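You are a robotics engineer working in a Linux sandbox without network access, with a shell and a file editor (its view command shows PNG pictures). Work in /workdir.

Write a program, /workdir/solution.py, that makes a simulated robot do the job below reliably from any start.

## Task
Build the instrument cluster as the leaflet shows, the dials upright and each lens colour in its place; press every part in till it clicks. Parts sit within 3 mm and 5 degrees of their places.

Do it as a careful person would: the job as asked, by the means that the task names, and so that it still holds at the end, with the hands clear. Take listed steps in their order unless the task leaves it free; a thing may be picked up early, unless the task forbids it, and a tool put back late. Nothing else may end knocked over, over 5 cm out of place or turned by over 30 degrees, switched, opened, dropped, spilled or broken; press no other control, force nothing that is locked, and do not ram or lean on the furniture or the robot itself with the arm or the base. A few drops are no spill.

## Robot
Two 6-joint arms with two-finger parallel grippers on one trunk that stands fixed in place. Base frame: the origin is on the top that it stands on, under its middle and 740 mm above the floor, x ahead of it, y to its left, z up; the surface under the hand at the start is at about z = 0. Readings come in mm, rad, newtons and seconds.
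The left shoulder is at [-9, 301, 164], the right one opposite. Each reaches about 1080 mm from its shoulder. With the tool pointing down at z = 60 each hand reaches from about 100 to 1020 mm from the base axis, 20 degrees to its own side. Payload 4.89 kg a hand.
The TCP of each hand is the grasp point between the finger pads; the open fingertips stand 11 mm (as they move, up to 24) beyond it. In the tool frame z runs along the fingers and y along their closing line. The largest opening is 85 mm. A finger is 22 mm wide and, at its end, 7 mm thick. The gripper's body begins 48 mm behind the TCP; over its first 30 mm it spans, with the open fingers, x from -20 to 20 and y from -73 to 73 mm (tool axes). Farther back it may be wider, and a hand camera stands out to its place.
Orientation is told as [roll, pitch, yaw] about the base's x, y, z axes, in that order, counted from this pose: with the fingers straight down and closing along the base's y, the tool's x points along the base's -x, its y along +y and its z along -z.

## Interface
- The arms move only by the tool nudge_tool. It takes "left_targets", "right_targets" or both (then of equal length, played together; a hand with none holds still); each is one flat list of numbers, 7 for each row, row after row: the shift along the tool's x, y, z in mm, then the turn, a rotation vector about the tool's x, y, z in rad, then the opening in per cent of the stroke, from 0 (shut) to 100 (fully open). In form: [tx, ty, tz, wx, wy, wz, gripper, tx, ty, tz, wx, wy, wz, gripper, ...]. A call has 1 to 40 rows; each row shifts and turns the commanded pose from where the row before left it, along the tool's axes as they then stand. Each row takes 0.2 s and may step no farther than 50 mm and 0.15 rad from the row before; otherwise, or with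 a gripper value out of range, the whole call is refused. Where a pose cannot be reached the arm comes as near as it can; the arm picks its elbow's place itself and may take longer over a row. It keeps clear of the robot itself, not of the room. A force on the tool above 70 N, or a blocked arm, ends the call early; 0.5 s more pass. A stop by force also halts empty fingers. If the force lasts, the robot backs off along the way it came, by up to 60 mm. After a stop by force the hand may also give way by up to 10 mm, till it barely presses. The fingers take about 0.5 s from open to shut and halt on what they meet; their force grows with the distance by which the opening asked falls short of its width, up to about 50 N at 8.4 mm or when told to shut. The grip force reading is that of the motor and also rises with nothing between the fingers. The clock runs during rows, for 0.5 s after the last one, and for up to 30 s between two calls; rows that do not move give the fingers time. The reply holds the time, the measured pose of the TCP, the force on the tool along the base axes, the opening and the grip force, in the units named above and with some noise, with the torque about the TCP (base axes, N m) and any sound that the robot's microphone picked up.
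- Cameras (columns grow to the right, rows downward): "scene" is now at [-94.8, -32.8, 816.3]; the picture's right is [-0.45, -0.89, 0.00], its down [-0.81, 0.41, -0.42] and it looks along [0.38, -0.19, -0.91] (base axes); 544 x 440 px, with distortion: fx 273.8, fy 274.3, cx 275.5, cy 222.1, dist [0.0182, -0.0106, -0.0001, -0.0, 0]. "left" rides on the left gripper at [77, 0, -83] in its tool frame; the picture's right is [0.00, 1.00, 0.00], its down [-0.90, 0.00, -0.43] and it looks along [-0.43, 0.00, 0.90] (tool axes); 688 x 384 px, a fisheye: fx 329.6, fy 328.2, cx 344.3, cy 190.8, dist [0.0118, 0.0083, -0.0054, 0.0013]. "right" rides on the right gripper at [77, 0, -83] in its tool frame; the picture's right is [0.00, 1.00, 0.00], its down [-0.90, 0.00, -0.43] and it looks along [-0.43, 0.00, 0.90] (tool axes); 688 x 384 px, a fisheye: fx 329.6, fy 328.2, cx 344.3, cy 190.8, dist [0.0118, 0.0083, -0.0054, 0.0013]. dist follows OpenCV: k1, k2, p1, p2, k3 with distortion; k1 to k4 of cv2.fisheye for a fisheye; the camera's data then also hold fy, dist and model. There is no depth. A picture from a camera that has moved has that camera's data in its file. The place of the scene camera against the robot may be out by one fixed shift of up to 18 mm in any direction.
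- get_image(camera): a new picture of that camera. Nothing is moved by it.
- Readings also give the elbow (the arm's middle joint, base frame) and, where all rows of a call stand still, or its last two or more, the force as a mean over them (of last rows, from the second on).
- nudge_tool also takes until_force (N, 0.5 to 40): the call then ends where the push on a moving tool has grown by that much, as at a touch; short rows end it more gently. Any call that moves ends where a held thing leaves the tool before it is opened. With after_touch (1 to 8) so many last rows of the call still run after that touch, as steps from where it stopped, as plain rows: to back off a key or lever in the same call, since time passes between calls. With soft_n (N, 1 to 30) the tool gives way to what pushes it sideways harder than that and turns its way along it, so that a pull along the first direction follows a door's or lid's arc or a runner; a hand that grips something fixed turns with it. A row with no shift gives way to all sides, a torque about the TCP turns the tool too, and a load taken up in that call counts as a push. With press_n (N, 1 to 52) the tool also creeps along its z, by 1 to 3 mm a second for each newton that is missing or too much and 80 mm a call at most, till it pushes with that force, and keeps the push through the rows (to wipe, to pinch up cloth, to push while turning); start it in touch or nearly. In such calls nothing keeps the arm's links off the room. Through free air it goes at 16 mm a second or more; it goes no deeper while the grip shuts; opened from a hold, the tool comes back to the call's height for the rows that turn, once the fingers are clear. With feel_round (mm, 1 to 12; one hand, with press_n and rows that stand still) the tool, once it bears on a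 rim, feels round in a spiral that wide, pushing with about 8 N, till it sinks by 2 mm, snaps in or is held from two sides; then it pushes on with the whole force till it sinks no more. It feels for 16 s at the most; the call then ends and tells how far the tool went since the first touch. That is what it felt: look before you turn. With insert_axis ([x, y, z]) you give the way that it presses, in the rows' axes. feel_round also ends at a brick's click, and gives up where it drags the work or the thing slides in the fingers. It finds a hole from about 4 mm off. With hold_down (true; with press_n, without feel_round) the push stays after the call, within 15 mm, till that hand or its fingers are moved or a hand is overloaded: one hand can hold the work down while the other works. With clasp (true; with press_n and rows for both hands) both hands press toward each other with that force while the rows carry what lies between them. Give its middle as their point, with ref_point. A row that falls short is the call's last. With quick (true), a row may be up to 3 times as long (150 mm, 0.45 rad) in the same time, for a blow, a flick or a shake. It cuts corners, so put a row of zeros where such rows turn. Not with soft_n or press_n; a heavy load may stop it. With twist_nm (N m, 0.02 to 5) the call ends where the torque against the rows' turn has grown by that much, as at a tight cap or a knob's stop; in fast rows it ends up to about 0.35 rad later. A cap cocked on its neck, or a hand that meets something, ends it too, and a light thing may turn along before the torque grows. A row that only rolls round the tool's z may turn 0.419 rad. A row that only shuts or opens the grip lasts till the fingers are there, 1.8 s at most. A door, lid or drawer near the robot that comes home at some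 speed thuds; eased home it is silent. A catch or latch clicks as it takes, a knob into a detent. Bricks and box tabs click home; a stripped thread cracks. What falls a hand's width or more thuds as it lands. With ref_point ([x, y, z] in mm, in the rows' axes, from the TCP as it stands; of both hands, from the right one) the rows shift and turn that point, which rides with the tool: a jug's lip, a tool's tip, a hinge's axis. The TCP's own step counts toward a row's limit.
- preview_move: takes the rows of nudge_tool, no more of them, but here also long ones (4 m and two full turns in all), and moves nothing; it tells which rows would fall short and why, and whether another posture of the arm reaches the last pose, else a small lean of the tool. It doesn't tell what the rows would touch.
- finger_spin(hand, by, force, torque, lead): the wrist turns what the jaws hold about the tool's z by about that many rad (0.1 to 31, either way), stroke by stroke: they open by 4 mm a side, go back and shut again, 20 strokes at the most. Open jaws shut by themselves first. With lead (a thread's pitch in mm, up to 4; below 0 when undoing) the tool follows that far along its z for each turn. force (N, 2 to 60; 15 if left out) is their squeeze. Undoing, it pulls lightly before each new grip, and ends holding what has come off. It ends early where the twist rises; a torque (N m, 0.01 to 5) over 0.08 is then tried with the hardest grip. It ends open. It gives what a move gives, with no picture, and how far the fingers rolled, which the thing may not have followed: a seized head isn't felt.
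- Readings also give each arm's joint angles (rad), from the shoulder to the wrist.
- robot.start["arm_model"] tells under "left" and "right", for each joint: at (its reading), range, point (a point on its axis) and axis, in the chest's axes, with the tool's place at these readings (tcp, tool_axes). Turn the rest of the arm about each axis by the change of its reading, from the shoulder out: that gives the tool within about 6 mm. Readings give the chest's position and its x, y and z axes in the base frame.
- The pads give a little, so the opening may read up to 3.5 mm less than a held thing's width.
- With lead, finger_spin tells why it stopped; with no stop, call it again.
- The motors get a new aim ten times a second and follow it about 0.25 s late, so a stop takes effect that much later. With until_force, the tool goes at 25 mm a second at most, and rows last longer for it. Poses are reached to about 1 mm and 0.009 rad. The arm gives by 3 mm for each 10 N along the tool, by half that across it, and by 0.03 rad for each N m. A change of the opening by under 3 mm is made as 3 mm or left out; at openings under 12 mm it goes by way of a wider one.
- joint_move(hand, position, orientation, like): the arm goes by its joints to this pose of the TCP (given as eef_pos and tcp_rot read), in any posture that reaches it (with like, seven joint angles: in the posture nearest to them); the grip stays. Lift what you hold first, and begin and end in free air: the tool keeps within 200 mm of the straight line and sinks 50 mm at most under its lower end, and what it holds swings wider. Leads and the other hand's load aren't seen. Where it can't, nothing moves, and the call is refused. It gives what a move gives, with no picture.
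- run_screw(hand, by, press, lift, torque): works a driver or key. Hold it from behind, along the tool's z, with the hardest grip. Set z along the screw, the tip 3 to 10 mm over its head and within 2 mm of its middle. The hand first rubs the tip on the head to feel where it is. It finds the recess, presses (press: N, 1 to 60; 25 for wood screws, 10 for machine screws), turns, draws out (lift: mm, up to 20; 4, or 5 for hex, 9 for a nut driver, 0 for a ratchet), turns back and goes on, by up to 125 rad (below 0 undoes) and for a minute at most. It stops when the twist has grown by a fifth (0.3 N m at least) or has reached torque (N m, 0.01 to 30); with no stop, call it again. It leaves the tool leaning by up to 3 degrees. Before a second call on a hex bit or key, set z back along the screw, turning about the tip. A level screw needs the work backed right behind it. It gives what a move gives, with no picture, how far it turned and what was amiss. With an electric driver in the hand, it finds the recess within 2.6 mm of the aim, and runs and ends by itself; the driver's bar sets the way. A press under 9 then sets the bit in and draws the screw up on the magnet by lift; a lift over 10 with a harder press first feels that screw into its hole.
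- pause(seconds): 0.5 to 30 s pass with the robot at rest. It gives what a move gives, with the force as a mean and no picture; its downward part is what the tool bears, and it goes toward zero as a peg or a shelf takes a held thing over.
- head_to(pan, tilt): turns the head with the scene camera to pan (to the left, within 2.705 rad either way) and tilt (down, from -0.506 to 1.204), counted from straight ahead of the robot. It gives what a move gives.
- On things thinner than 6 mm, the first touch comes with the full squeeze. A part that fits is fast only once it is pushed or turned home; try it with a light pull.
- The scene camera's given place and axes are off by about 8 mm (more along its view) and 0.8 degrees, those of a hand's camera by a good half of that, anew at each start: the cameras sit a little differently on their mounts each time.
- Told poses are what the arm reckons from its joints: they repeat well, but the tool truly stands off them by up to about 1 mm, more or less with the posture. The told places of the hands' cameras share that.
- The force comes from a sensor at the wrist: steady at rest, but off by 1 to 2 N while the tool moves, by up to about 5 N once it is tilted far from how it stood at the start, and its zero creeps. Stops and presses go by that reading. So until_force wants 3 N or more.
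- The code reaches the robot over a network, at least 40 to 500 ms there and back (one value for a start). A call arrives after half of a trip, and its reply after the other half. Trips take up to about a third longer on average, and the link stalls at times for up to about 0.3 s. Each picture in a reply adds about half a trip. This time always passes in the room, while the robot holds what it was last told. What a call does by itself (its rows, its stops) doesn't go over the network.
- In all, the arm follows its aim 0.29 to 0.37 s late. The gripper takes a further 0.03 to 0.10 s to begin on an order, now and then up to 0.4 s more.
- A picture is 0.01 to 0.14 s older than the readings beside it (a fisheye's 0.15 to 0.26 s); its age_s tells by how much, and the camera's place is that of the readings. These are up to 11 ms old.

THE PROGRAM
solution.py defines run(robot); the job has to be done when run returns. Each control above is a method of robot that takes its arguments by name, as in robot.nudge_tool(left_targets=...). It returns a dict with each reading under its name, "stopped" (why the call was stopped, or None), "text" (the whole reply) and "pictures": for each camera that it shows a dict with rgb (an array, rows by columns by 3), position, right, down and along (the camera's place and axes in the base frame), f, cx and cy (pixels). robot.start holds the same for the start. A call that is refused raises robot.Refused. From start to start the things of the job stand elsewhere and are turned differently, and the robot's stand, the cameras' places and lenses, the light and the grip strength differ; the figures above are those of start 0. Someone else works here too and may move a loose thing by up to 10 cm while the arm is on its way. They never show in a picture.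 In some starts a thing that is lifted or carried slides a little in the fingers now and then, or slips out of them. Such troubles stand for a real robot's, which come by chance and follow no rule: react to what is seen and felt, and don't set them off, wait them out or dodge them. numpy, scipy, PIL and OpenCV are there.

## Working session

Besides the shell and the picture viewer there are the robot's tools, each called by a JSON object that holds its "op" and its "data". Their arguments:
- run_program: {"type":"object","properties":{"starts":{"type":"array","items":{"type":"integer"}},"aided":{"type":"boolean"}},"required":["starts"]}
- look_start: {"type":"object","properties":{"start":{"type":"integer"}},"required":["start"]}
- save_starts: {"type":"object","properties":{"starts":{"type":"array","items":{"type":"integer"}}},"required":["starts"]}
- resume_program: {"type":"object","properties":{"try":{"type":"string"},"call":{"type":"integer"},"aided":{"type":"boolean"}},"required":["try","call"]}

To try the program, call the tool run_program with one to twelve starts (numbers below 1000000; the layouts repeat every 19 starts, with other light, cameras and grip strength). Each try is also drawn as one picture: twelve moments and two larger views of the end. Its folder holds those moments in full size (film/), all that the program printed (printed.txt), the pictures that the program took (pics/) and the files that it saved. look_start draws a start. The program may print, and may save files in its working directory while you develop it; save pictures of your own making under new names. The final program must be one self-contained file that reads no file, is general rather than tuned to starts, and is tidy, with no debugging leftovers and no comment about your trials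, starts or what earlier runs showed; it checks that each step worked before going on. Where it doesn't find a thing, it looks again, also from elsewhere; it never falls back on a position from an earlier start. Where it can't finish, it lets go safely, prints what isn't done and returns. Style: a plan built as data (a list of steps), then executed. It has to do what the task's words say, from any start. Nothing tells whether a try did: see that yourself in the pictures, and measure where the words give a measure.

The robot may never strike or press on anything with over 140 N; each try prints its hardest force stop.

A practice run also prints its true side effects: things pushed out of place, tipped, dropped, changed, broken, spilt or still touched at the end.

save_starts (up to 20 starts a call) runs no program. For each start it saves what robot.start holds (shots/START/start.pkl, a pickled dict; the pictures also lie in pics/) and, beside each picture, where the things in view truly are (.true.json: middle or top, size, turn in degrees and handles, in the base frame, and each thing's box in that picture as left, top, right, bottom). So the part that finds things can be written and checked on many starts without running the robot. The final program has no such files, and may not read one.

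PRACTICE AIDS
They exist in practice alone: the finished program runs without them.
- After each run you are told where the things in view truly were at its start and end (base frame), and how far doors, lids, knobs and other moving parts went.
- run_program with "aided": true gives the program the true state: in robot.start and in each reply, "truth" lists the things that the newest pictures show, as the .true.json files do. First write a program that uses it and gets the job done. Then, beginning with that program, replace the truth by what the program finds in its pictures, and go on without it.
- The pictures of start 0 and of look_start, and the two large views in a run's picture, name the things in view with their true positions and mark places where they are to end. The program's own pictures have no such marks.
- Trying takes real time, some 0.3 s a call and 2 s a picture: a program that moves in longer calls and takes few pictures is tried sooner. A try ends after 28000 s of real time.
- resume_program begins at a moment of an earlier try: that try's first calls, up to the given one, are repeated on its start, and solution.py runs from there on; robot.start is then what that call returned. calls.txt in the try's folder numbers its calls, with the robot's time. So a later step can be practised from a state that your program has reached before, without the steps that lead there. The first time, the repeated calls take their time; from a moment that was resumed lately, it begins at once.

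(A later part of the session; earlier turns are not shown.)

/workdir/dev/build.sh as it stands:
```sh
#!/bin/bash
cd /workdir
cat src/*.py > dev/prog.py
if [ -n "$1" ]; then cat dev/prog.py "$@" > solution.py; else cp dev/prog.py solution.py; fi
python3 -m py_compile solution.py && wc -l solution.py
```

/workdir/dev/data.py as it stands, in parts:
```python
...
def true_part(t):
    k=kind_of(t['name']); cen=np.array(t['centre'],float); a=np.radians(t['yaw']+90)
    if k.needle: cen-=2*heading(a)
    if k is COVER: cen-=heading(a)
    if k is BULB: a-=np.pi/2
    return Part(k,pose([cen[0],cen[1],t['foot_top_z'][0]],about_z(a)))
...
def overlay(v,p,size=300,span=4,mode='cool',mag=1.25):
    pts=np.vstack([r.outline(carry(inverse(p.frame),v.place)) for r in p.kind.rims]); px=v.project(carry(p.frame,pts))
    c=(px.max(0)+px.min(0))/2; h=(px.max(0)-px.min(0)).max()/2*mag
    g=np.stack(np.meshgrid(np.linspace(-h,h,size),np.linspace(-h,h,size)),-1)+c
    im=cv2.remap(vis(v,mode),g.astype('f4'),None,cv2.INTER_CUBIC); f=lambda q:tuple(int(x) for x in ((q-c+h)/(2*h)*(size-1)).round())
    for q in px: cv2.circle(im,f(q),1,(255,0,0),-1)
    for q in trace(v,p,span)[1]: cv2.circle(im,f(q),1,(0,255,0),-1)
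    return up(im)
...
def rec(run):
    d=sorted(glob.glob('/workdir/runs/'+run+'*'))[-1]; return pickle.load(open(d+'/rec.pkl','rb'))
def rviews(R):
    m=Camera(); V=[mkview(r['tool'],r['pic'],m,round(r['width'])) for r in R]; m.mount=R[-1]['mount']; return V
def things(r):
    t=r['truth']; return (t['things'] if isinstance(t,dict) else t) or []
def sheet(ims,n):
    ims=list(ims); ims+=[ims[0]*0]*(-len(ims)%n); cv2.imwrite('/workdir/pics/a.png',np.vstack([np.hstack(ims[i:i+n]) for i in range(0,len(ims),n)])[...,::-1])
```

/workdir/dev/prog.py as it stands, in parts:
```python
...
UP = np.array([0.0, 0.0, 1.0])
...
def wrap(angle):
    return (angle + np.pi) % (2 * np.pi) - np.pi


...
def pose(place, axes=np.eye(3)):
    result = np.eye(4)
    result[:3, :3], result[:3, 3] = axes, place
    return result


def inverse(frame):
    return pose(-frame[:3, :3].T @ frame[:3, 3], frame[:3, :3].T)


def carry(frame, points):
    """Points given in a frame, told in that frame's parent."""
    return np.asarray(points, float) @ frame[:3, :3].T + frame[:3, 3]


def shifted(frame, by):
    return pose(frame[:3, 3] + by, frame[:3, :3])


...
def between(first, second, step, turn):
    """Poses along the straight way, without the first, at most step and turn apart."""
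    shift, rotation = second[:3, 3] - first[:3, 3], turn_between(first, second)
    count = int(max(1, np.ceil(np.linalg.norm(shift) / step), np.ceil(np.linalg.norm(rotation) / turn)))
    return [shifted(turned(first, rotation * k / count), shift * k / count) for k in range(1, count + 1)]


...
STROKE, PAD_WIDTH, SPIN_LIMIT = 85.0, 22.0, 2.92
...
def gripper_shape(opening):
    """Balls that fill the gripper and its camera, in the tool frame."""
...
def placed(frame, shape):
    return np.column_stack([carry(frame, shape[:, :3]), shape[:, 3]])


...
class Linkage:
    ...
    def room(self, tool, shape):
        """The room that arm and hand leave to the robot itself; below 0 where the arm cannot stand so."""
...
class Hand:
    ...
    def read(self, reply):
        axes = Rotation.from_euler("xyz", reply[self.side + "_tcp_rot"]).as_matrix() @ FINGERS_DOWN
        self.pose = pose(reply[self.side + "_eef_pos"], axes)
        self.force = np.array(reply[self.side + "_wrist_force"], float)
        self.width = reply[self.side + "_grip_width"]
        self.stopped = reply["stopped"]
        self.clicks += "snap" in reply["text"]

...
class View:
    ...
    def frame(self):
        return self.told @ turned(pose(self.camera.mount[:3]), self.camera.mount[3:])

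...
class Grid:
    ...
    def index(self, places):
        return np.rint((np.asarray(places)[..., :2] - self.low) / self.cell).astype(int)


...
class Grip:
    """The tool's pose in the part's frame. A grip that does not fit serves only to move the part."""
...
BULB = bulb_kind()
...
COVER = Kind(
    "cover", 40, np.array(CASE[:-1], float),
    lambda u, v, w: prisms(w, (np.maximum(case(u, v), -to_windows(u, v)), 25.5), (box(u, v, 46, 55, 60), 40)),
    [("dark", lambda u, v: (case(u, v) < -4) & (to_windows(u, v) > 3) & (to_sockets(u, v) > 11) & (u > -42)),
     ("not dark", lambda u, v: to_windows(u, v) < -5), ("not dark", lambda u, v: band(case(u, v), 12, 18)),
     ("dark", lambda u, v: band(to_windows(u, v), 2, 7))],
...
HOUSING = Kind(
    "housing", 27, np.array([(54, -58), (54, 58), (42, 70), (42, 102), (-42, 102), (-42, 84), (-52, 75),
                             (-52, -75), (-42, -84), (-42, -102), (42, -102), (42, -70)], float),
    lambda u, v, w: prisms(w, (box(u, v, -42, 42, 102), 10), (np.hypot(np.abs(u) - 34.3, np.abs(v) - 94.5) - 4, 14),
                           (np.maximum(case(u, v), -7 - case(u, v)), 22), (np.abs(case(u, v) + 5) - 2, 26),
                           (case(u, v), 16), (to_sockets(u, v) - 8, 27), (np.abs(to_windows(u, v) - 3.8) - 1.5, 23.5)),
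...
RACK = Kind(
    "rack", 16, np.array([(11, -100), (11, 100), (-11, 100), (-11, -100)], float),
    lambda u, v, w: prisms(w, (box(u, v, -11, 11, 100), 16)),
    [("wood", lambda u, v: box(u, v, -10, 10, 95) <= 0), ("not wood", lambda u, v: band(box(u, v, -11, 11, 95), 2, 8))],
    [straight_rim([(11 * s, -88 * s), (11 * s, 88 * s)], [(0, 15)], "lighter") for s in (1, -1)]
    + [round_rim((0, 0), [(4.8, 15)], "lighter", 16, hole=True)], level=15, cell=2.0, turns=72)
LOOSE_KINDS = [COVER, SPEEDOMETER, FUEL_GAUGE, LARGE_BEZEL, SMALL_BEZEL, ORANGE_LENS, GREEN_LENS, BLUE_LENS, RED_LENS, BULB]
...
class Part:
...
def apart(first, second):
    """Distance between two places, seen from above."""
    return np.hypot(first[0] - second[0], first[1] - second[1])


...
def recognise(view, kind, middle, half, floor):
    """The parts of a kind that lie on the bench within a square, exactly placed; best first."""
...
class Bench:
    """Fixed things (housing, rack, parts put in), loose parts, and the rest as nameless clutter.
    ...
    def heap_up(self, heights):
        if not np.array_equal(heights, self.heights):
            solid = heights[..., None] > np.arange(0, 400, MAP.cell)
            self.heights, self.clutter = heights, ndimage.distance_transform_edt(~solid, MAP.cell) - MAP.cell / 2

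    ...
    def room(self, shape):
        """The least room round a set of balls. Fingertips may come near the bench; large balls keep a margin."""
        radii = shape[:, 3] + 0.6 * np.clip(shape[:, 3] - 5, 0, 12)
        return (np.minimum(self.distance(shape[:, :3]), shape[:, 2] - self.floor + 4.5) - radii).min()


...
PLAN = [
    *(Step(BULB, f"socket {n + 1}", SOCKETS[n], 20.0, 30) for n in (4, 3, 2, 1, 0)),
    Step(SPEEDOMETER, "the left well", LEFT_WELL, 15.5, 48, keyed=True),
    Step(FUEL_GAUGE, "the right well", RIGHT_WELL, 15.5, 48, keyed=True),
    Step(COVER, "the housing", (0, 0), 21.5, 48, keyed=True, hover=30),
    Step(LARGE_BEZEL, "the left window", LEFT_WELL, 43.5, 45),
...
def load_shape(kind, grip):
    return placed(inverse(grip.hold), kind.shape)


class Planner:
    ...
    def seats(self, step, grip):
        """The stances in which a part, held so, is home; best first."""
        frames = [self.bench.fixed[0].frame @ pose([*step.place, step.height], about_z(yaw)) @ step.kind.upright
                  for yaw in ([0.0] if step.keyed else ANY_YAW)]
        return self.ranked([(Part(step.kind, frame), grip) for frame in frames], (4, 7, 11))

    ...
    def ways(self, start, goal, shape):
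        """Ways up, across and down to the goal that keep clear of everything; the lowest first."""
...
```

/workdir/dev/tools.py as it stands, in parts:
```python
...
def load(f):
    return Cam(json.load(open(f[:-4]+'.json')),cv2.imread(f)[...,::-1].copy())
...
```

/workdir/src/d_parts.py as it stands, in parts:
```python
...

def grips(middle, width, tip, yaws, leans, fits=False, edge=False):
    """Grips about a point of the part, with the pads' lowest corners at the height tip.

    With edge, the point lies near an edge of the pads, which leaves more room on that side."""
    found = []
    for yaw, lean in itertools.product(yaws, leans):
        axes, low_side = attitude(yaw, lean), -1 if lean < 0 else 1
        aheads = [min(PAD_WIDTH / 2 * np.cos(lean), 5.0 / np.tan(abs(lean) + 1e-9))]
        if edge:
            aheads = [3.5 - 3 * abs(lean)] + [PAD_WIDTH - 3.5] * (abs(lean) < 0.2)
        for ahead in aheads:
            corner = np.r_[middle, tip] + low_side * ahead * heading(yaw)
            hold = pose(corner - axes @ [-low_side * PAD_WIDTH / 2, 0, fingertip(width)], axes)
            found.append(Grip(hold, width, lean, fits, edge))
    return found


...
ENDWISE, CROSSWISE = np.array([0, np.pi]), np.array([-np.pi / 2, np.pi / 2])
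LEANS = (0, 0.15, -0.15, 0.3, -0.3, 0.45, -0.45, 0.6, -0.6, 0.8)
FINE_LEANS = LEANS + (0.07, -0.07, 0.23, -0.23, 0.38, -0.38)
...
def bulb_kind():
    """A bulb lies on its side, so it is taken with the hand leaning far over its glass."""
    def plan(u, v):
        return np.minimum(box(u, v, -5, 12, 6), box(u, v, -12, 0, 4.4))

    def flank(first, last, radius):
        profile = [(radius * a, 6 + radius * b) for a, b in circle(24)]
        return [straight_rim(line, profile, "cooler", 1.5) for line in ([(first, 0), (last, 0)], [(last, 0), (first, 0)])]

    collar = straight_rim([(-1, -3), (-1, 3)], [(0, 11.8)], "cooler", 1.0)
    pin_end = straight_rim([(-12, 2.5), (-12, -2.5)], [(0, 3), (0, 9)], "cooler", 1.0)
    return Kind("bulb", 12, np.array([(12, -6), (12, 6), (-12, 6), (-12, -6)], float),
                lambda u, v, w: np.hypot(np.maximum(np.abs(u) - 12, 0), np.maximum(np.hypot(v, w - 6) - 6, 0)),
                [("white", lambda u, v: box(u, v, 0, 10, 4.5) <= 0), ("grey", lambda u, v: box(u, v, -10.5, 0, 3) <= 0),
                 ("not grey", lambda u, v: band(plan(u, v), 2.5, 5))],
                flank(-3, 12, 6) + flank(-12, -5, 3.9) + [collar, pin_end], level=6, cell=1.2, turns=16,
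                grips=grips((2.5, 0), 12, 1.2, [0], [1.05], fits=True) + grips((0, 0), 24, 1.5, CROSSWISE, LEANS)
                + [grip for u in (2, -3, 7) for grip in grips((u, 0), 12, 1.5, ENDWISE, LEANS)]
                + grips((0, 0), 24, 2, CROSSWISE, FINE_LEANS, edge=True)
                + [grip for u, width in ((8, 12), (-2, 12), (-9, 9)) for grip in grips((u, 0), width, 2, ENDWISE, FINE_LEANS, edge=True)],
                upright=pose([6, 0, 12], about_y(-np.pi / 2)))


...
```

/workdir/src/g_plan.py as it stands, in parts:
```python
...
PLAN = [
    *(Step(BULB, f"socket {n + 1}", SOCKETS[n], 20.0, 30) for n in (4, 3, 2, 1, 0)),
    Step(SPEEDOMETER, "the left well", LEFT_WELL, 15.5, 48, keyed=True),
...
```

```bash
cd /workdir && cat > dev/lg.sh <<'E'
#!/bin/bash
# lg.sh RUN : condensed log
for d in /workdir/runs/$1*; do echo "== $d"; sed -e 's/stopped in row [0-9]* (right hand): //; s/the force on the tool changed.*/TOUCH/; s/it sank and bears.*/SANK/; s/truth-belief/t-b/; s/   */ /g; s/; the commanded.*//' $d/log.txt | awk '/preview:/{n++; if(n>2) next} !/preview:/{if(n>2) print "   ("n" previews)"; n=0} {print}' | cut -c1-200; done
E
chmod +x dev/lg.sh; dev/lg.sh 021_start61 | grep -v -e 'released' -e 'release miss' | head -90; dev/lg.sh 021_start62 | tail -42 | head -22
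```

```text
== /workdir/runs/021_start61
 1 3 SURVEY
 74 103 STEP bulb socket 5
 78 132 take at [ 439.3 -194. 0.9] az53 lean0.00 w24 fit0 edge0 room5.0 free30 score 0.97
 83 140 gripped t-b [-0.3 0. -0.9] z [0.0, 12.0] yaw 87.0 bel 144 w 24.0
 89 150 {'until_force': 5} [ 439.8 -160. 26.3] F [-1. 0. 0.] w 24.0 [] TOUCH
 89 150 lowered at [ 440. -160. 0.9] az30 lean0.00 w24 fit0 edge0 room5.0 free30 miss [ 0.5 0.4 -0.1]
 90 150 lowered t-b [-0.5 -0.4 -0.8] z [0.0, 12.0] yaw 30.0 bel 120 w 24.0
 97 160 take at [ 155. -270.5 0.9] az39 lean0.45 w12 fit0 edge0 room5.0 free30 score 0.95
 106 175 RECOVER
 111 182 take at [ 187.8 -106. 0.9] az-263 lean1.05 w12 fit1 edge0 room5.0 free30 score 0.97
 120 195 gripped t-b [-0.7 -1.9 -0.9] z [0.0, 12.0] yaw 163.0 bel 96 w 12.0
 125 212 {'until_force': 5} [ 316.6 -304.2 59.8] F [ 0. 1. -1.] w 12.0 [] TOUCH
 125 212 lowered at [ 305.1 -324.2 32.9] az-119 lean1.05 w12 fit1 edge0 room4.5 free30 miss [0.2 0.3 5.7]
 126 212 lowered t-b [-1.3 -0.3 -0.7] z [26.0, 50.0] yaw 59.0 bel -77 w 12.0
 127 226 {'press_n': 30, 'feel_round': 4} [ 317.6 -301.6 52.6] F [-0. 2. 1.] w 12.0 [] SANK
 128 229 {'press_n': 30} [ 318.1 -301.3 51.7] F [-4. 4. 30.] w 12.0 [] 
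 129 231 RECOVER
 134 243 {'until_force': 5} [260.5 -80.3 23.8] F [-2. 1. -1.] w 12.0 [] TOUCH
 134 243 lowered at [240. -80. 0.9] az0 lean1.05 w12 fit1 edge0 room5.0 free30 miss [-0.6 -0. 0. ]
 135 243 lowered t-b [-0.4 0. 0. ] z [0.0, 15.0] yaw -2.0 bel 0 w 12.0
 142 256 take at [ 440.5 -158.4 0.9] az-241 lean1.05 w12 fit1 edge0 room5.0 free30 score 0.96
 148 265 gripped t-b [-0.8 -1.8 -0.9] z [0.0, 12.0] yaw 165.0 bel 119 w 12.0
 151 276 {'until_force': 5} [ 316.9 -304.3 55.4] F [-0. 1. -0.] w 12.0 [] TOUCH
 151 276 lowered at [ 305.1 -324.2 32.9] az-120 lean1.05 w12 fit1 edge0 room4.4 free30 miss [0.4 0.4 1.2]
 152 276 lowered t-b [-1.5 -0.3 -1.1] z [21.0, 45.0] yaw 59.0 bel -130 w 12.0
 153 284 {'press_n': 30, 'feel_round': 4} [ 317.3 -303.3 52.9] F [ 0. 1. -0.] w 12.0 ['heard: snap'] SANK
 157 288 STEP bulb socket 4
 161 297 take at [239.1 -79.9 0.9] az-1 lean1.05 w12 fit1 edge0 room5.0 free30 score 0.95
 166 304 gripped t-b [-1.1 -0. -0.9] z [0.0, 12.0] yaw 88.0 bel -2 w 12.0
 169 313 {'until_force': 5} [ 316.8 -271.9 60. ] F [ 0. 1. -1.] w 12.0 [] TOUCH
 169 313 lowered at [ 305.1 -292.2 32.9] az-120 lean1.05 w12 fit1 edge0 room4.1 free30 miss [0.4 0.5 5.9]
 170 313 lowered t-b [-1.5 -0.5 -0.9] z [26.0, 50.0] yaw 60.0 bel -144 w 12.0
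 171 331 {'press_n': 30, 'feel_round': 4} [ 318.4 -269.7 52.5] F [-0. 1. 0.] w 12.0 [] SANK
 172 334 {'press_n': 30} [ 318.3 -269.3 50.5] F [-5. 5. 30.] w 12.0 ['heard: snap'] 
 176 339 STEP bulb socket 3
 180 347 take at [ 472.8 -342.3 0.9] az-92 lean1.05 w12 fit1 edge0 room5.0 free30 score 0.95
 190 361 gripped t-b [-0.2 1.3 -0.9] z [0.0, 12.0] yaw -30.0 bel -92 w 12.0
 199 378 {'until_force': 5} [ 316.9 -239.6 55.3] F [0. 1. 0.] w 12.0 [] TOUCH
 199 378 lowered at [ 305.1 -260.2 32.9] az-119 lean1.05 w12 fit1 edge0 room4.2 free30 miss [0.2 0.7 1.8]
 200 378 lowered t-b [-1.3 -0.6 -1.8] z [21.0, 45.0] yaw 60.0 bel -5 w 12.0
 201 385 {'press_n': 30, 'feel_round': 4} [ 317.5 -238. 52.1] F [ 0. 0. -0.] w 12.0 ['heard: snap'] SANK
 205 390 STEP bulb socket 2
 206 390 preview: right hand would fall short: row 23 (row 23: the arm would meet the robot's body; short by 6.0 mm and 0.122 rad; another posture o
 207 390 preview: right hand would fall short: row 25 (row 25: the arm would meet the robot's body; short by 7.0 mm and 0.0 rad; another posture of 
 211 401 take at [ 106.1 -231.1 0.9] az73 lean0.30 w24 fit0 edge0 room5.0 free30 score 0.86
 222 416 gripped t-b [-1. -0.6 -0.9] z [0.0, 12.0] yaw 37.0 bel -17 w 24.0
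 230 429 {'until_force': 5} [183.4 -93.4 27.8] F [-0. 1. -0.] w 24.0 [] TOUCH
 230 429 lowered at [ 180. -100. 0.9] az60 lean0.30 w24 fit0 edge0 room5.0 free30 miss [ 0. 0.6 -0.3]
 231 429 lowered t-b [-1. -0.6 -0.6] z [0.0, 12.0] yaw -88.0 bel -30 w 24.0
 238 440 take at [180.8 -99.9 0.9] az-30 lean1.05 w12 fit1 edge0 room4.0 free30 score 0.98
 243 448 gripped t-b [-1.8 0.9 -0.9] z [0.0, 12.0] yaw 53.0 bel -30 w 12.0
 252 465 {'until_force': 5} [ 316.5 -208.2 60.8] F [ 0. 1. -2.] w 12.0 [] TOUCH
 252 465 lowered at [ 305.1 -228.2 32.9] az-120 lean1.05 w12 fit1 edge0 room3.9 free30 miss [0.1 0.8 6.7]
 253 465 lowered t-b [-2.2 -1.8 -1.6] z [26.0, 51.0] yaw 60.0 bel -18 w 12.0
 254 474 {'press_n': 30, 'feel_round': 4} [ 317.9 -206.4 52.7] F [ 1. 2. -4.] w 12.0 ['heard: snap'] SANK
 258 478 STEP bulb socket 1
 262 487 take at [ 139.7 -265.4 0.9] az37 lean0.45 w12 fit0 edge0 room5.0 free30 score 0.96
 269 499 RECOVER
 275 505 preview: right hand would fall short: row 12, 13 (row 12: the arm would meet the robot's body; short by 22.0 mm and 0.0 rad; no clear postu
 276 505 preview: right hand would fall short: row 12, 13 (row 12: the arm would meet the robot's body; short by 22.0 mm and 0.0 rad; no clear postu
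   (39 previews)
 313 505 RECOVER
 315 523 preview: right hand would fall short: row 12, 13 (row 12: the arm would meet the robot's body; short by 22.0 mm and 0.0 rad; no clear postu
 316 523 preview: right hand would fall short: row 12, 13 (row 12: the arm would meet the robot's body; short by 22.0 mm and 0.0 rad; no clear postu
   (39 previews)
 353 523 RECOVER
 355 540 preview: right hand would fall short: row 12, 13 (row 12: the arm would meet the robot's body; short by 22.0 mm and 0.0 rad; no clear postu
 356 540 preview: right hand would fall short: row 12, 13 (row 12: the arm would meet the robot's body; short by 22.0 mm and 0.0 rad; no clear postu
   (39 previews)
 393 540 RECOVER
 395 557 preview: right hand would fall short: row 12, 13 (row 12: the arm would meet the robot's body; short by 22.0 mm and 0.0 rad; no clear postu
 396 557 preview: right hand would fall short: row 12, 13 (row 12: the arm would meet the robot's body; short by 22.0 mm and 0.0 rad; no clear postu
   (39 previews)
 433 557 RECOVER
 435 574 preview: right hand would fall short: row 12, 13 (row 12: the arm would meet the robot's body; short by 22.0 mm and 0.0 rad; no clear postu
 436 574 preview: right hand would fall short: row 12, 13 (row 12: the arm would meet the robot's body; short by 22.0 mm and 0.0 rad; no clear postu
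   (39 previews)
 473 574 RECOVER
 475 591 preview: right hand would fall short: row 12, 13 (row 12: the arm would meet the robot's body; short by 22.0 mm and 0.0 rad; no clear postu
 476 591 preview: right hand would fall short: row 12, 13 (row 12: the arm would meet the robot's body; short by 22.0 mm and 0.0 rad; no clear postu
   (39 previews)
 513 591 RECOVER
 515 608 preview: right hand would fall short: row 12, 13 (row 12: the arm would meet the robot's body; short by 22.0 mm and 0.0 rad; no clear postu
 516 608 preview: right hand would fall short: row 12, 13 (row 12: the arm would meet the robot's body; short by 22.0 mm and 0.0 rad; no clear postu
   (39 previews)
 553 608 RECOVER
 148 242 lowered t-b [ 0.1 0.6 -0.8] z [0.0, 12.0] yaw -3.0 bel 90 w 12.0
 148 242 release miss [-0.1 0.4 0. ] F [-1. -0. 5.]
 151 245 released t-b [ 0. 1. -0.8] z [0.0, 12.0] yaw 91.0 bel 90 w 23.2
 155 250 take at [ 439.8 -139.2 0.8] az-268 lean1.05 w12 fit1 edge0 room5.0 free30 score 0.88
 166 265 gripped t-b [ 0.9 0.2 -0.8] z [0.0, 12.0] yaw 169.0 bel 91 w 12.0
 172 283 {'until_force': 5} [ 315.8 -289.8 59.5] F [ 3. -2. 0.] w 12.0 [] TOUCH
 172 283 lowered at [ 304.1 -310. 32.8] az-120 lean1.05 w12 fit1 edge0 room4.1 free30 miss [-0.1 0.2 5.7]
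 173 283 lowered t-b [-0.1 -0.4 -0.5] z [26.0, 50.0] yaw 60.0 bel -42 w 12.0
 174 292 {'press_n': 30, 'feel_round': 4} [ 316.9 -288.4 51. ] F [ 3. -3. 2.] w 12.0 ['heard: snap'] SANK
 175 293 release miss [-0.4 -0.1 -0.1] F [ 1. -1. 1.]
 178 296 released t-b [-0.1 -0.2 -0.8] z [20.0, 44.0] yaw 58.0 bel -120 w 22.8
 178 296 STEP bulb socket 2
 182 305 take at [ 195.1 -476.8 0.8] az-49 lean0.60 w24 fit0 edge0 room2.6 free27 score 0.91
 193 321 RECOVER
 199 326 preview: right hand would fall short: row 19 (row 19: the arm would meet the robot's body; short by 8.0 mm and 0.0 rad; another posture of 
 200 326 preview: right hand would fall short: row 19 (row 19: the arm would meet the robot's body; short by 8.0 mm and 0.0 rad; another posture of 
   (36 previews)
 234 326 RECOVER
 236 336 preview: right hand would fall short: row 19, 20 (row 19: the arm would meet the robot's body; short by 7.0 mm and 0.0 rad; another posture
 237 336 preview: right hand would fall short: row 19, 20 (row 19: the arm would meet the robot's body; short by 7.0 mm and 0.0 rad; another posture
   (36 previews)
 271 336 RECOVER
```

```bash
cd /workdir && python3 - <<'E'
p='src/d_parts.py'; s=open(p).read()
s=s.replace('''fits=False, edge=False):
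    """Grips about a point of the part, with the pads' lowest corners at the height tip.

    With edge, the point lies near an edge of the pads, which leaves more room on that side."""''','''fits=False, edge=False, rise=5.0):
    """Grips about a point of the part, with the pads' lowest corners at the height tip.

    Leaning pads end higher than that at the point itself, by rise at the most. With edge, the
    point lies near a side of the pads, which leaves more room on that side."""''')
s=s.replace('''        aheads = [min(PAD_WIDTH / 2 * np.cos(lean), 5.0 / np.tan(abs(lean) + 1e-9))]
        if edge:
            aheads = [3.5 - 3 * abs(lean)] + [PAD_WIDTH - 3.5] * (abs(lean) < 0.2)
        for ahead in aheads:
''','''        most = rise / np.tan(abs(lean) + 1e-9)
        aheads = [3.5 - 3 * abs(lean), PAD_WIDTH - 3.5] if edge else [min(PAD_WIDTH / 2 * np.cos(lean), most)]
        for ahead in (ahead for ahead in aheads if ahead <= most):
''')
a=s.index("                grips=grips((2.5, 0), 12"); b=s.index("                upright=pose([6, 0, 12]")
s=s[:a]+'''                grips=low((4.2, 0), 12, 1.2, [0], [1.05], fits=True)
                + low((0, 0), 24, 1.5, CROSSWISE, LEANS) + low((0, 0), 24, 1.5, CROSSWISE, FINE_LEANS, edge=True)
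                + low((5, 0), 12, 1.5, ENDWISE, LEANS) + low((8, 0), 12, 1.5, ENDWISE, FINE_LEANS, edge=True)
                + low((2, 0), 12, 1.5, ENDWISE, FINE_LEANS, edge=True),
'''+s[b:]
s=s.replace("    collar = straight_rim","    low = functools.partial(grips, rise=2.0)\n    collar = straight_rim")
open(p,'w').write(s)
p='src/g_plan.py'; s=open(p).read()
s=s.replace("SOCKETS[n], 20.0, 30)","SOCKETS[n], 20.0, 42)")
open(p,'w').write(s)
E
dev/build.sh dev/t_log.py; cd dev; time timeout 550 python3 d1.py 39 40 43 52 53 42
```

```text
1279 solution.py
39 4 bul bulF bulF bul!NOTAKE[222, -374] bulFF spe fue covF lar sma ora gre(s1.0) blu red ora
40 5 bulF bul bulF bul bulF spe fue covF lar sma ora gre(s1.0) blu red ora
43 4 bul bulF(r0.2) bul bulF bulF spe fue cov lar sma ora gre(s1.0) blu red ora
52 6 bulF(r0.9) bulF bulF bulF bulF spe fue covF larF smaF ora gre(s1.0) blu red ora
53 5 bulF bul!NOTAKE[246, -165] bulF bulF bulF spe fue covF lar sma ora gre(s1.0) blu red ora
42 4 bul bulF bul bulF bul spe fue cov lar sma ora greF(s1.0) blu red ora
real	0m17.481s
user	0m31.761s
sys	0m0.615s
```

{"op": "run_program", "data": {"starts": [60,61], "aided": true}}

```text
start 60: the program crashed; ended at 767 s after 406 calls; force stops 0; side effects: none; picture: runs/022_start60/film.png
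truly, at the start (base frame, mm): warning bulb middle [271.0, -221.0, 6.0], turned -144.0 degrees; warning bulb middle [182.0, -126.0, 6.0], turned 10.0 degrees; warning bulb middle [313.0, -121.0, 6.0], turned 28.0 degrees; warning bulb middle [272.0, -266.0, 6.0], turned -171.0 degrees; warning bulb middle [431.0, -140.0, 6.0], turned -6.0 degrees; speedometer middle [230.0, 47.0, 13.0], turned -71.0 degrees; fuel gauge middle [413.0, -64.0, 13.0], turned -79.0 degrees; cluster cover middle [226.0, -470.0, 20.0], turned -154.0 degrees; large bezel middle [326.0, -24.0, 7.0], turned -86.0 degrees; small bezel middle [135.0, -208.0, 7.0], turned 133.0 degrees; orange lens middle [430.0, -207.0, 8.0], turned 115.0 degrees; green lens middle [384.0, -414.0, 8.0], turned -32.0 degrees; blue lens middle [123.0, -290.0, 8.0], turned -139.0 degrees; red lens middle [450.0, -256.0, 8.0], turned 45.0 degrees; orange lens middle [470.0, -380.0, 8.0], turned 124.0 degrees; footrest nut middle [313.0, 85.0, 7.0], turned -90.0 degrees
truly, at the end (base frame, mm): warning bulb middle [307.0, -223.0, 32.0], turned 59.0 degrees; warning bulb middle [307.0, -287.0, 32.0], turned 59.0 degrees; warning bulb middle [307.0, -255.0, 32.0], turned 59.0 degrees; warning bulb middle [307.0, -191.0, 32.0], turned -31.0 degrees; warning bulb middle [307.0, -319.0, 32.0], turned 60.0 degrees; speedometer middle [356.0, -220.0, 29.0], turned -92.0 degrees; fuel gauge middle [356.0, -297.0, 29.0], turned -90.0 degrees; cluster cover middle [242.0, -479.0, 20.0], turned -142.0 degrees; large bezel middle [326.0, -24.0, 7.0], turned -86.0 degrees; small bezel middle [135.0, -208.0, 7.0], turned 133.0 degrees; orange lens middle [430.0, -207.0, 8.0], turned 115.0 degrees; green lens middle [384.0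, -414.0, 8.0], turned -32.0 degrees; blue lens middle [123.0, -290.0, 8.0], turned -139.0 degrees; red lens middle [450.0, -256.0, 8.0], turned 45.0 degrees; orange lens middle [470.0, -380.0, 8.0], turned 124.0 degrees; friction plate middle [275.0, -635.0, 12.0], turned -90.0 degrees
cover: the fingers closed to 23 mm instead of 25
cover: the fingers closed to 22 mm instead of 25
cover: the fingers closed to 22 mm instead of 25
cover: the fingers closed to 22 mm instead of 25
cover: the fingers closed to 23 mm instead of 25
cover: the fingers closed to 22 mm instead of 25
cover: the fingers closed to 23 mm instead of 25
cover: the fingers closed to 22 mm instead of 25
calls 406 clock 766.5 cpu 45
Traceback (most recent call last):
  File "solution.py", line 1269, in run
    try: main(A)
         ~~~~^^^
  File "solution.py", line 1279, in main
    for step in PLAN[first:DEV.get('last')]: A.carry_out(step)
                                             ~~~~~~~~~~~^^^^^^
  File "solution.py", line 1253, in g
    r = f(*a, **k)
  File "solution.py", line 1207, in carry_out
    raise Trouble("it would not go in")
<run_path>.Trouble: it would not go in

start 61: the program crashed; ended at 2073 s after 1177 calls; force stops 0; side effects: none; picture: runs/022_start61/film.png
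truly, at the start (base frame, mm): warning bulb middle [473.0, -341.0, 6.0], turned -93.0 degrees; warning bulb middle [439.0, -194.0, 6.0], turned 142.0 degrees; warning bulb middle [105.0, -231.0, 6.0], turned -17.0 degrees; warning bulb middle [155.0, -270.0, 6.0], turned -141.0 degrees; warning bulb middle [187.0, -107.0, 6.0], turned 96.0 degrees; speedometer middle [226.0, 12.0, 13.0], turned -152.0 degrees; fuel gauge middle [316.0, 4.0, 13.0], turned 137.0 degrees; cluster cover middle [296.0, -454.0, 20.0], turned -98.0 degrees; large bezel middle [440.0, -70.0, 7.0], turned 114.0 degrees; small bezel middle [98.0, -169.0, 7.0], turned -138.0 degrees; orange lens middle [319.0, -70.0, 8.0], turned -90.0 degrees; green lens middle [167.0, -513.0, 8.0], turned -13.0 degrees; blue lens middle [256.0, -332.0, 8.0], turned 113.0 degrees; red lens middle [455.0, -271.0, 8.0], turned -29.0 degrees; orange lens middle [447.0, -436.0, 8.0], turned -110.0 degrees; friction plate middle [408.0, -635.0, 12.0], turned -90.0 degrees
truly, at the end (base frame, mm): warning bulb middle [307.0, -255.0, 32.0], turned 59.0 degrees; warning bulb middle [307.0, -287.0, 32.0], turned 60.0 degrees; warning bulb middle [340.0, -259.0, 22.0], turned -83.0 degrees; warning bulb middle [307.0, -319.0, 32.0], turned 61.0 degrees; speedometer middle [226.0, 12.0, 13.0], turned -152.0 degrees; fuel gauge middle [316.0, 4.0, 13.0], turned 137.0 degrees; cluster cover middle [296.0, -454.0, 20.0], turned -98.0 degrees; large bezel middle [440.0, -70.0, 7.0], turned 114.0 degrees; small bezel middle [98.0, -169.0, 7.0], turned -138.0 degrees; orange lens middle [319.0, -70.0, 8.0], turned -90.0 degrees; green lens middle [167.0, -513.0, 8.0], turned -13.0 degrees; blue lens middle [256.0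, -332.0, 8.0], turned 113.0 degrees; red lens middle [455.0, -271.0, 8.0], turned -29.0 degrees; orange lens middle [447.0, -436.0, 8.0], turned -110.0 degrees; footrest washer middle [398.0, 195.0, 12.0], turned -90.0 degrees; oversize nut middle [313.0, 205.0, 8.0], turned -50.0 degrees
bulb: stopped in row 22 (right hand): the held thing left the tool; the commanded pose is now the measured one
bulb: it is never where it was seen
bulb: it is never where it was seen
bulb: it is never where it was seen
bulb: it is never where it was seen
bulb: it is never where it was seen
bulb: it is never where it was seen
bulb: it is never where it was seen
bulb: it is never where it was seen
calls 1177 clock 2072.6 cpu 438
Traceback (most recent call last):
  File "solution.py", line 1269, in run
    try: main(A)
         ~~~~^^^
  File "solution.py", line 1279, in main
    for step in PLAN[first:DEV.get('last')]: A.carry_out(step)
                                             ~~~~~~~~~~~^^^^^^
  File "solution.py", line 1253, in g
    r = f(*a, **k)
  File "solution.py", line 1207, in carry_out
    raise Trouble("it would not go in")
<run_path>.Trouble: it would not go in
```

```bash
cd /workdir; dev/lg.sh 022_start61 | grep -v -e 'released' -e 'release miss' | head -64; dev/lg.sh 022_start60 | grep -e STEP -e press_n | head -20
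```

```text
== /workdir/runs/022_start61
 1 3 SURVEY
 74 103 STEP bulb socket 5
 78 133 take at [ 439.5 -194.3 1.3] az52 lean0.00 w24 fit0 edge0 room5.0 free30 score 0.97
 84 142 gripped t-b [-0.6 0.4 -1.3] z [0.0, 12.0] yaw 53.0 bel 143 w 24.0
 93 156 lowered at [ 440. -160. 1.3] az30 lean0.00 w24 fit0 edge0 room5.0 free30 miss [ 0.5 -0.4 0. ]
 94 156 lowered t-b [-0.5 0.4 -1.3] z [0.0, 12.0] yaw 38.0 bel 120 w 24.0
 101 168 take at [ 187.9 -105.8 1.3] az-263 lean1.05 w12 fit1 edge0 room5.0 free30 score 0.97
 107 177 gripped t-b [-0.7 -2.2 -1.3] z [0.0, 12.0] yaw 46.0 bel 97 w 12.0
 112 194 {'until_force': 5} [ 316.7 -303.6 56.6] F [ 0. 1. -1.] w 12.0 [] TOUCH
 112 194 lowered at [ 305. -324.3 33.3] az-119 lean1.05 w12 fit1 edge0 room4.4 free30 miss [0.4 1.1 2.8]
 113 194 lowered t-b [-1.5 -1. -1.1] z [23.0, 47.0] yaw 60.0 bel 139 w 12.0
 114 202 {'press_n': 42, 'feel_round': 4} [ 317.2 -302.2 51.5] F [-0. 1. -2.] w 12.0 ['heard: snap'] SANK
 118 206 STEP bulb socket 4
 122 216 take at [ 440.7 -159.1 1.3] az-239 lean1.05 w12 fit1 edge0 room5.0 free30 score 0.97
 129 227 gripped t-b [-0.7 -0.9 -1.3] z [0.0, 13.0] yaw -47.0 bel 121 w 12.0
 134 241 {'until_force': 5} [ 317.3 -271.5 54.7] F [-0. 2. 0.] w 12.0 [] TOUCH
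 134 241 lowered at [ 305. -292.3 33.3] az-119 lean1.05 w12 fit1 edge0 room3.6 free30 miss [0.7 0.7 0.9]
 135 241 lowered t-b [-1.7 -0.6 -1.2] z [21.0, 45.0] yaw 60.0 bel -20 w 12.0
 136 248 {'press_n': 42, 'feel_round': 4} [ 317.2 -270.4 51.6] F [ 0. 0. -0.] w 12.0 ['heard: snap'] SANK
 140 252 STEP bulb socket 3
 144 260 take at [ 472.6 -342.4 1.3] az-92 lean1.05 w12 fit1 edge0 room5.0 free30 score 1.00
 149 267 gripped t-b [-0.7 1.4 -1.3] z [0.0, 12.0] yaw -52.0 bel -92 w 12.0
 152 276 {'until_force': 5} [ 317. -240.6 61.6] F [-0. 1. -1.] w 12.0 [] TOUCH
 152 276 lowered at [ 305.1 -260.3 33.3] az-120 lean1.05 w12 fit1 edge0 room4.2 free30 miss [ 0.4 -0.1 7.5]
 153 276 lowered t-b [-1.4 -0.8 -1.8] z [27.0, 51.0] yaw 60.0 bel -73 w 12.0
 154 280 {'press_n': 42, 'feel_round': 4} [ 318.2 -237.4 52.4] F [-0. 1. -1.] w 12.0 ['heard: snap'] SANK
 158 284 STEP bulb socket 2
 162 293 take at [ 155. -270.2 1.3] az38 lean0.45 w12 fit0 edge0 room5.0 free30 score 1.00
 171 306 gripped t-b [-0.7 0.8 -1.3] z [0.0, 12.0] yaw 128.0 bel -142 w 12.0
 180 322 {'until_force': 5} [181. -99.7 29.7] F [0. 1. 0.] w 12.0 [] TOUCH
 180 322 lowered at [ 180. -100. 1.3] az-240 lean0.45 w12 fit0 edge0 room5.0 free30 miss [1. 0.7 0.2]
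 181 322 lowered t-b [-1. -0.6 -1.5] z [0.0, 12.0] yaw -148.0 bel -60 w 12.0
 188 336 take at [ 180.6 -100.8 1.3] az-59 lean1.05 w12 fit1 edge0 room5.0 free30 score 0.93
 193 344 gripped t-b [-0.6 0.8 -1.3] z [0.0, 12.0] yaw -138.0 bel -60 w 12.0
 195 350 {} [ 316. -208.5 68.2] F [-0. 1. -1.] w 0.0 [] the held thing left the tool
 195 350 RECOVER
 200 360 take at [ 106.6 -231.9 1.3] az-16 lean1.05 w12 fit1 edge0 room5.0 free20 score 0.92
 206 369 gripped t-b [-1.4 1.3 -1.3] z [0.0, 12.0] yaw 28.0 bel -17 w 12.0
 209 378 {'until_force': 5} [ 316.7 -209. 61.9] F [ 0. 1. -1.] w 12.0 [] TOUCH
 209 378 lowered at [ 305.1 -228.3 33.3] az-120 lean1.05 w12 fit1 edge0 room3.7 free30 miss [0.3 0.1 7.4]
 210 378 lowered t-b [-1.4 -1. -0.7] z [28.0, 52.0] yaw 60.0 bel -76 w 12.0
 211 389 {'press_n': 42, 'feel_round': 4} [ 317.7 -206.1 52.2] F [ 1. 1. -1.] w 12.0 ['heard: snap'] SANK
 215 393 STEP bulb socket 1
 220 404 preview: right hand would fall short: row 11, 12, 13, 14, 15, 16, 17 (row 11: the arm would meet the other arm; short by 3.0 mm and 0.035 r
 221 404 preview: right hand would fall short: row 11, 12, 13, 14, 15, 16, 17 (row 11: the arm would meet the other arm; short by 3.0 mm and 0.035 r
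   (3 previews)
 238 430 SURVEY
 276 477 preview: right hand would fall short: row 30, 31, 32, 33, 34 (row 30: the arm would meet the robot's body; short by 39.0 mm and 0.07 rad; n
 289 523 RECOVER
 291 526 preview: right hand would fall short: row 10, 11, 12, 13, 14, 15, 16 (row 10: the arm would meet the other arm; short by 11.0 mm and 0.157 
 292 526 preview: right hand would fall short: row 10, 11, 12, 13, 14, 15, 16 (row 10: the arm would meet the other arm; short by 11.0 mm and 0.157 
   (3 previews)
 297 532 SURVEY
 335 579 preview: right hand would fall short: row 30, 31, 32, 33, 34 (row 30: the arm would meet the robot's body; short by 28.0 mm and 0.052 rad; 
 345 616 preview: right hand would fall short: row 15, 16, 17, 18, 19, 20, 21, 22, 23 (row 15: the arm would meet the other arm; short by 10.0 mm an
   (4 previews)
 355 631 SURVEY
 397 708 preview: right hand would fall short: row 11, 12, 13, 14, 15, 16, 17 (row 11: the arm would meet the other arm; short by 6.0 mm and 0.052 r
 398 708 preview: right hand would fall short: row 11, 12, 13, 14, 15, 16, 17 (row 11: the arm would meet the other arm; short by 6.0 mm and 0.052 r
   (3 previews)
 407 721 SURVEY
 444 769 RECOVER
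 458 813 preview: right hand would fall short: row 11, 12, 13, 17 (row 11: the arm would meet the other arm; short by 17.0 mm and 0.105 rad; no clea
 74 105 STEP bulb socket 5
 112 205 {'press_n': 42, 'feel_round': 4} [ 314.2 -302.6 54.1] F [ 1. -1. 8.] w 12.1 [] 
 113 208 {'press_n': 42} [ 315.1 -302.2 51. ] F [-6. 1. 41.] w 12.4 ['heard: snap'] 
 117 213 STEP bulb socket 4
 133 252 {'press_n': 42, 'feel_round': 4} [ 315.9 -271. 50.8] F [ 1. -3. 0.] w 12.1 ['heard: snap'] SANK
 137 256 STEP bulb socket 3
 177 332 {'press_n': 42, 'feel_round': 4} [ 316.8 -238.1 51.3] F [ 2. -2. 0.] w 12.1 ['heard: snap'] SANK
 181 336 STEP bulb socket 2
 218 423 {'press_n': 42, 'feel_round': 4} [ 316.6 -205.7 49.2] F [ 2. -2. 0.] w 12.1 ['heard: snap'] SANK
 222 428 STEP bulb socket 1
 261 511 {'press_n': 42, 'feel_round': 4} [ 322.6 -200. 52. ] F [0. 0. 2.] w 12.1 ['heard: snap'] SANK
 265 516 STEP speedometer the left well
 287 561 {'press_n': 48, 'feel_round': 4} [ 353.3 -220. 49.4] F [1. 0. 2.] w 55.6 ['heard: snap'] SANK
 291 566 STEP fuel gauge the right well
 305 596 {'press_n': 48, 'feel_round': 4} [ 353.3 -296.8 53. ] F [1. 0. 2.] w 46.1 ['heard: snap'] SANK
 309 600 STEP cover the housing
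```

```bash
cd /workdir/dev && sed -n 192,198p ../runs/022_start61/calls.txt; ls ../runs/022_start61 | head -20; python3 -c "
from data import *
R=rec('022_start61'); print([(r['n'],r['tag']) for r in R if 185<r['n']<260])
sheet([np.ascontiguousarray(r['pic']['rgb'][::-1,::-1]) for r in R if r['n'] in (193,200,210,215)],2)
for r in R:
    if r['n'] in (193,200,210,215): print(r['n'],[(t['centre'],t['foot_top_z']) for t in things(r) if 'bulb' in t['name']])
"
```

```text
192 343.6 s nudge_tool
193 343.9 s get_image
194 344.6 s preview_move
195 349.9 s nudge_tool
196 351.4 s nudge_tool
197 351.9 s preview_move
198 358.8 s nudge_tool
calls.txt
film
film.png
log.txt
pics
printed.txt
rec.pkl
solution.py
states.pkl
[(188, 'look'), (193, 'gripped'), (200, 'look'), (206, 'gripped'), (210, 'lowered'), (215, 'released'), (219, 'look'), (226, 'look'), (230, 'look'), (234, 'look'), (238, 'look'), (243, 'look'), (247, 'look'), (251, 'look'), (255, 'look'), (259, 'look')]
193 [([307.0, -255.0, 32.0], [20.0, 44.0]), ([307.0, -287.0, 32.0], [20.0, 44.0]), ([105.0, -231.0, 6.0], [0.0, 12.0]), ([180.0, -100.0, 6.0], [0.0, 12.0]), ([307.0, -319.0, 32.0], [20.0, 44.0])]
200 [([307.0, -255.0, 32.0], [20.0, 44.0]), ([307.0, -287.0, 32.0], [20.0, 44.0]), ([105.0, -231.0, 6.0], [0.0, 12.0]), ([340.0, -259.0, 22.0], [16.0, 29.0]), ([307.0, -319.0, 32.0], [20.0, 44.0])]
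210 [([307.0, -255.0, 32.0], [20.0, 44.0]), ([307.0, -287.0, 32.0], [20.0, 44.0]), ([307.0, -224.0, 40.0], [28.0, 52.0]), ([340.0, -259.0, 22.0], [16.0, 29.0]), ([307.0, -319.0, 32.0], [20.0, 44.0])]
215 [([307.0, -255.0, 32.0], [20.0, 44.0]), ([307.0, -287.0, 32.0], [20.0, 44.0]), ([307.0, -223.0, 32.0], [20.0, 44.0]), ([340.0, -259.0, 22.0], [16.0, 29.0]), ([307.0, -319.0, 32.0], [20.0, 44.0])]
```

View /workdir/pics/a.png

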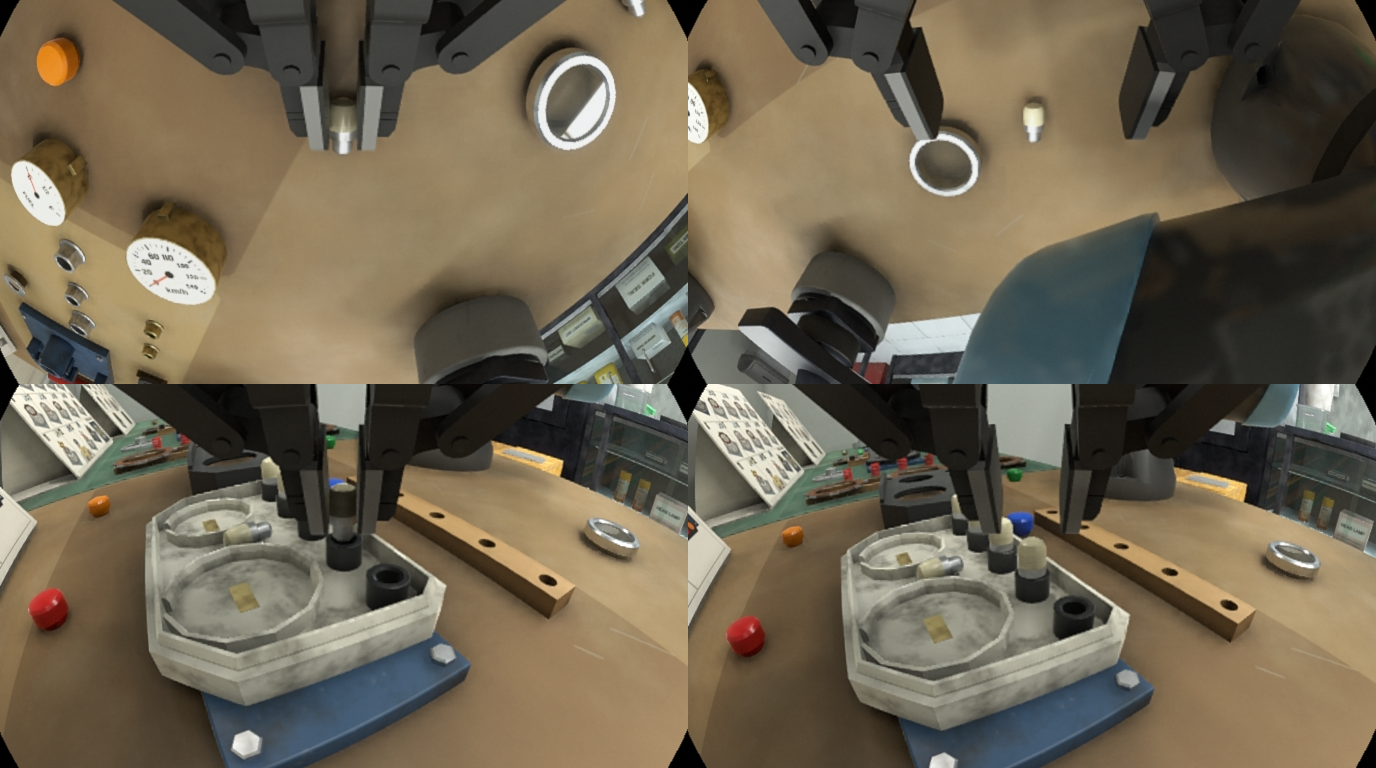

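```bash
cd /workdir/dev && cat >> data.py <<'E'
def bench_of(run,n):
    d=sorted(glob.glob('/workdir/runs/'+run+'*'))[-1]; S=pickle.load(open(d+'/states.pkl','rb'))[n]; K={k.name:k for k in LOOSE_KINDS+[HOUSING,RACK]}; b=Bench(); de=lambda ps:[Part(K[n],f,s) for n,f,s in ps]
    b.floor=S['floor']; b.fixed,b.loose,b.hints=de(S['fixed']),de(S['loose']),de(S['hints']); b.heap_up(S['heights'].astype(float)); return b,S
E
python3 -c "
from data import *
R=rec('022_start61'); r=[r for r in R if r['n']==193][0]; b,S=bench_of('022_start61',158); b.loose=[p for p in b.loose if apart(p.place,(155,-270))>5]
g=Grip(r['hold'],12,1.05,True); pl=Planner(LK,b); st=pl.seats(PLAN[3],g)[0]; sh=np.vstack([gripper_shape(12),load_shape(BULB,g)])
way=next(pl.ways(r['tool'],shifted(st.tool,15*UP),sh)); P=[r['tool']]
for w in way: P+=between(P[-1],w,45,.14)
for i,T in enumerate(P): print(i,carry(T@inverse(g.hold),[0,0,6]).round(),'room %.1f'%b.room(placed(T,sh)))
"
```

```text
0 [ 181. -101.    7.] room 4.0
1 [ 181. -101.   48.] room 42.5
2 [ 181. -101.   48.] room 42.5
3 [ 176. -110.   47.] room 41.0
4 [ 173. -120.   47.] room 40.7
5 [ 171. -130.   47.] room 40.1
6 [ 171. -141.   47.] room 37.8
7 [ 173. -151.   47.] room 35.2
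8 [ 177. -162.   47.] room 32.7
9 [ 182. -172.   47.] room 29.6
10 [ 189. -182.   48.] room 26.6
11 [ 198. -191.   48.] room 24.1
12 [ 208. -199.   49.] room 18.2
13 [ 219. -207.   49.] room 17.1
14 [ 232. -213.   50.] room 17.8
15 [ 245. -218.   51.] room 21.0
16 [ 260. -222.   51.] room 22.1
17 [ 275. -224.   52.] room 14.7
18 [ 292. -224.   53.] room 11.9
19 [ 308. -223.   54.] room 13.0
20 [ 308. -223.   54.] room 13.0
21 [ 308. -223.   48.] room 7.5
```

```bash
cd /workdir; cd dev; python3 -c "
from data import *
R=rec('022_start60'); V=rviews(R); ims=[]
for r,v in list(zip(R,V))[-8::3]:
    t=[x for x in things(r) if 'cover' in x['name']][0]; q=true_part(t); q.frame[2,3]=0.5; p=recognise(v,COVER,q.place,30,0.5)[0]
    print(r['n'],t['centre'],t['yaw'],t['size'],carry(inverse(q.frame),p.place).round(1),np.degrees(wrap(p.yaw-q.yaw)).round(1),round(p.score,2),carry(inverse(p.frame),v.place).round())
    if not ims: ims+=[overlay(v,p,800,mode='rgb',mag=1.1),overlay(v,q,800,span=5,mag=1.1)]
sheet(ims,2)
"
```

```text
313 [226.0, -470.0, 20.0] -154.0 [168.0, 106.0, 40.0] [-0.5  0.1  0. ] 0.2 0.78 [-49.  69. 202.]
351 [232.0, -475.0, 20.0] -149.0 [168.0, 106.0, 40.0] [-0.3  0.2  0. ] 0.2 0.78 [-51.  70. 202.]
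385 [240.0, -479.0, 20.0] -143.0 [168.0, 106.0, 40.0] [-0.3 -0.5  0. ] -0.1 0.69 [-71.  71. 190.]
```

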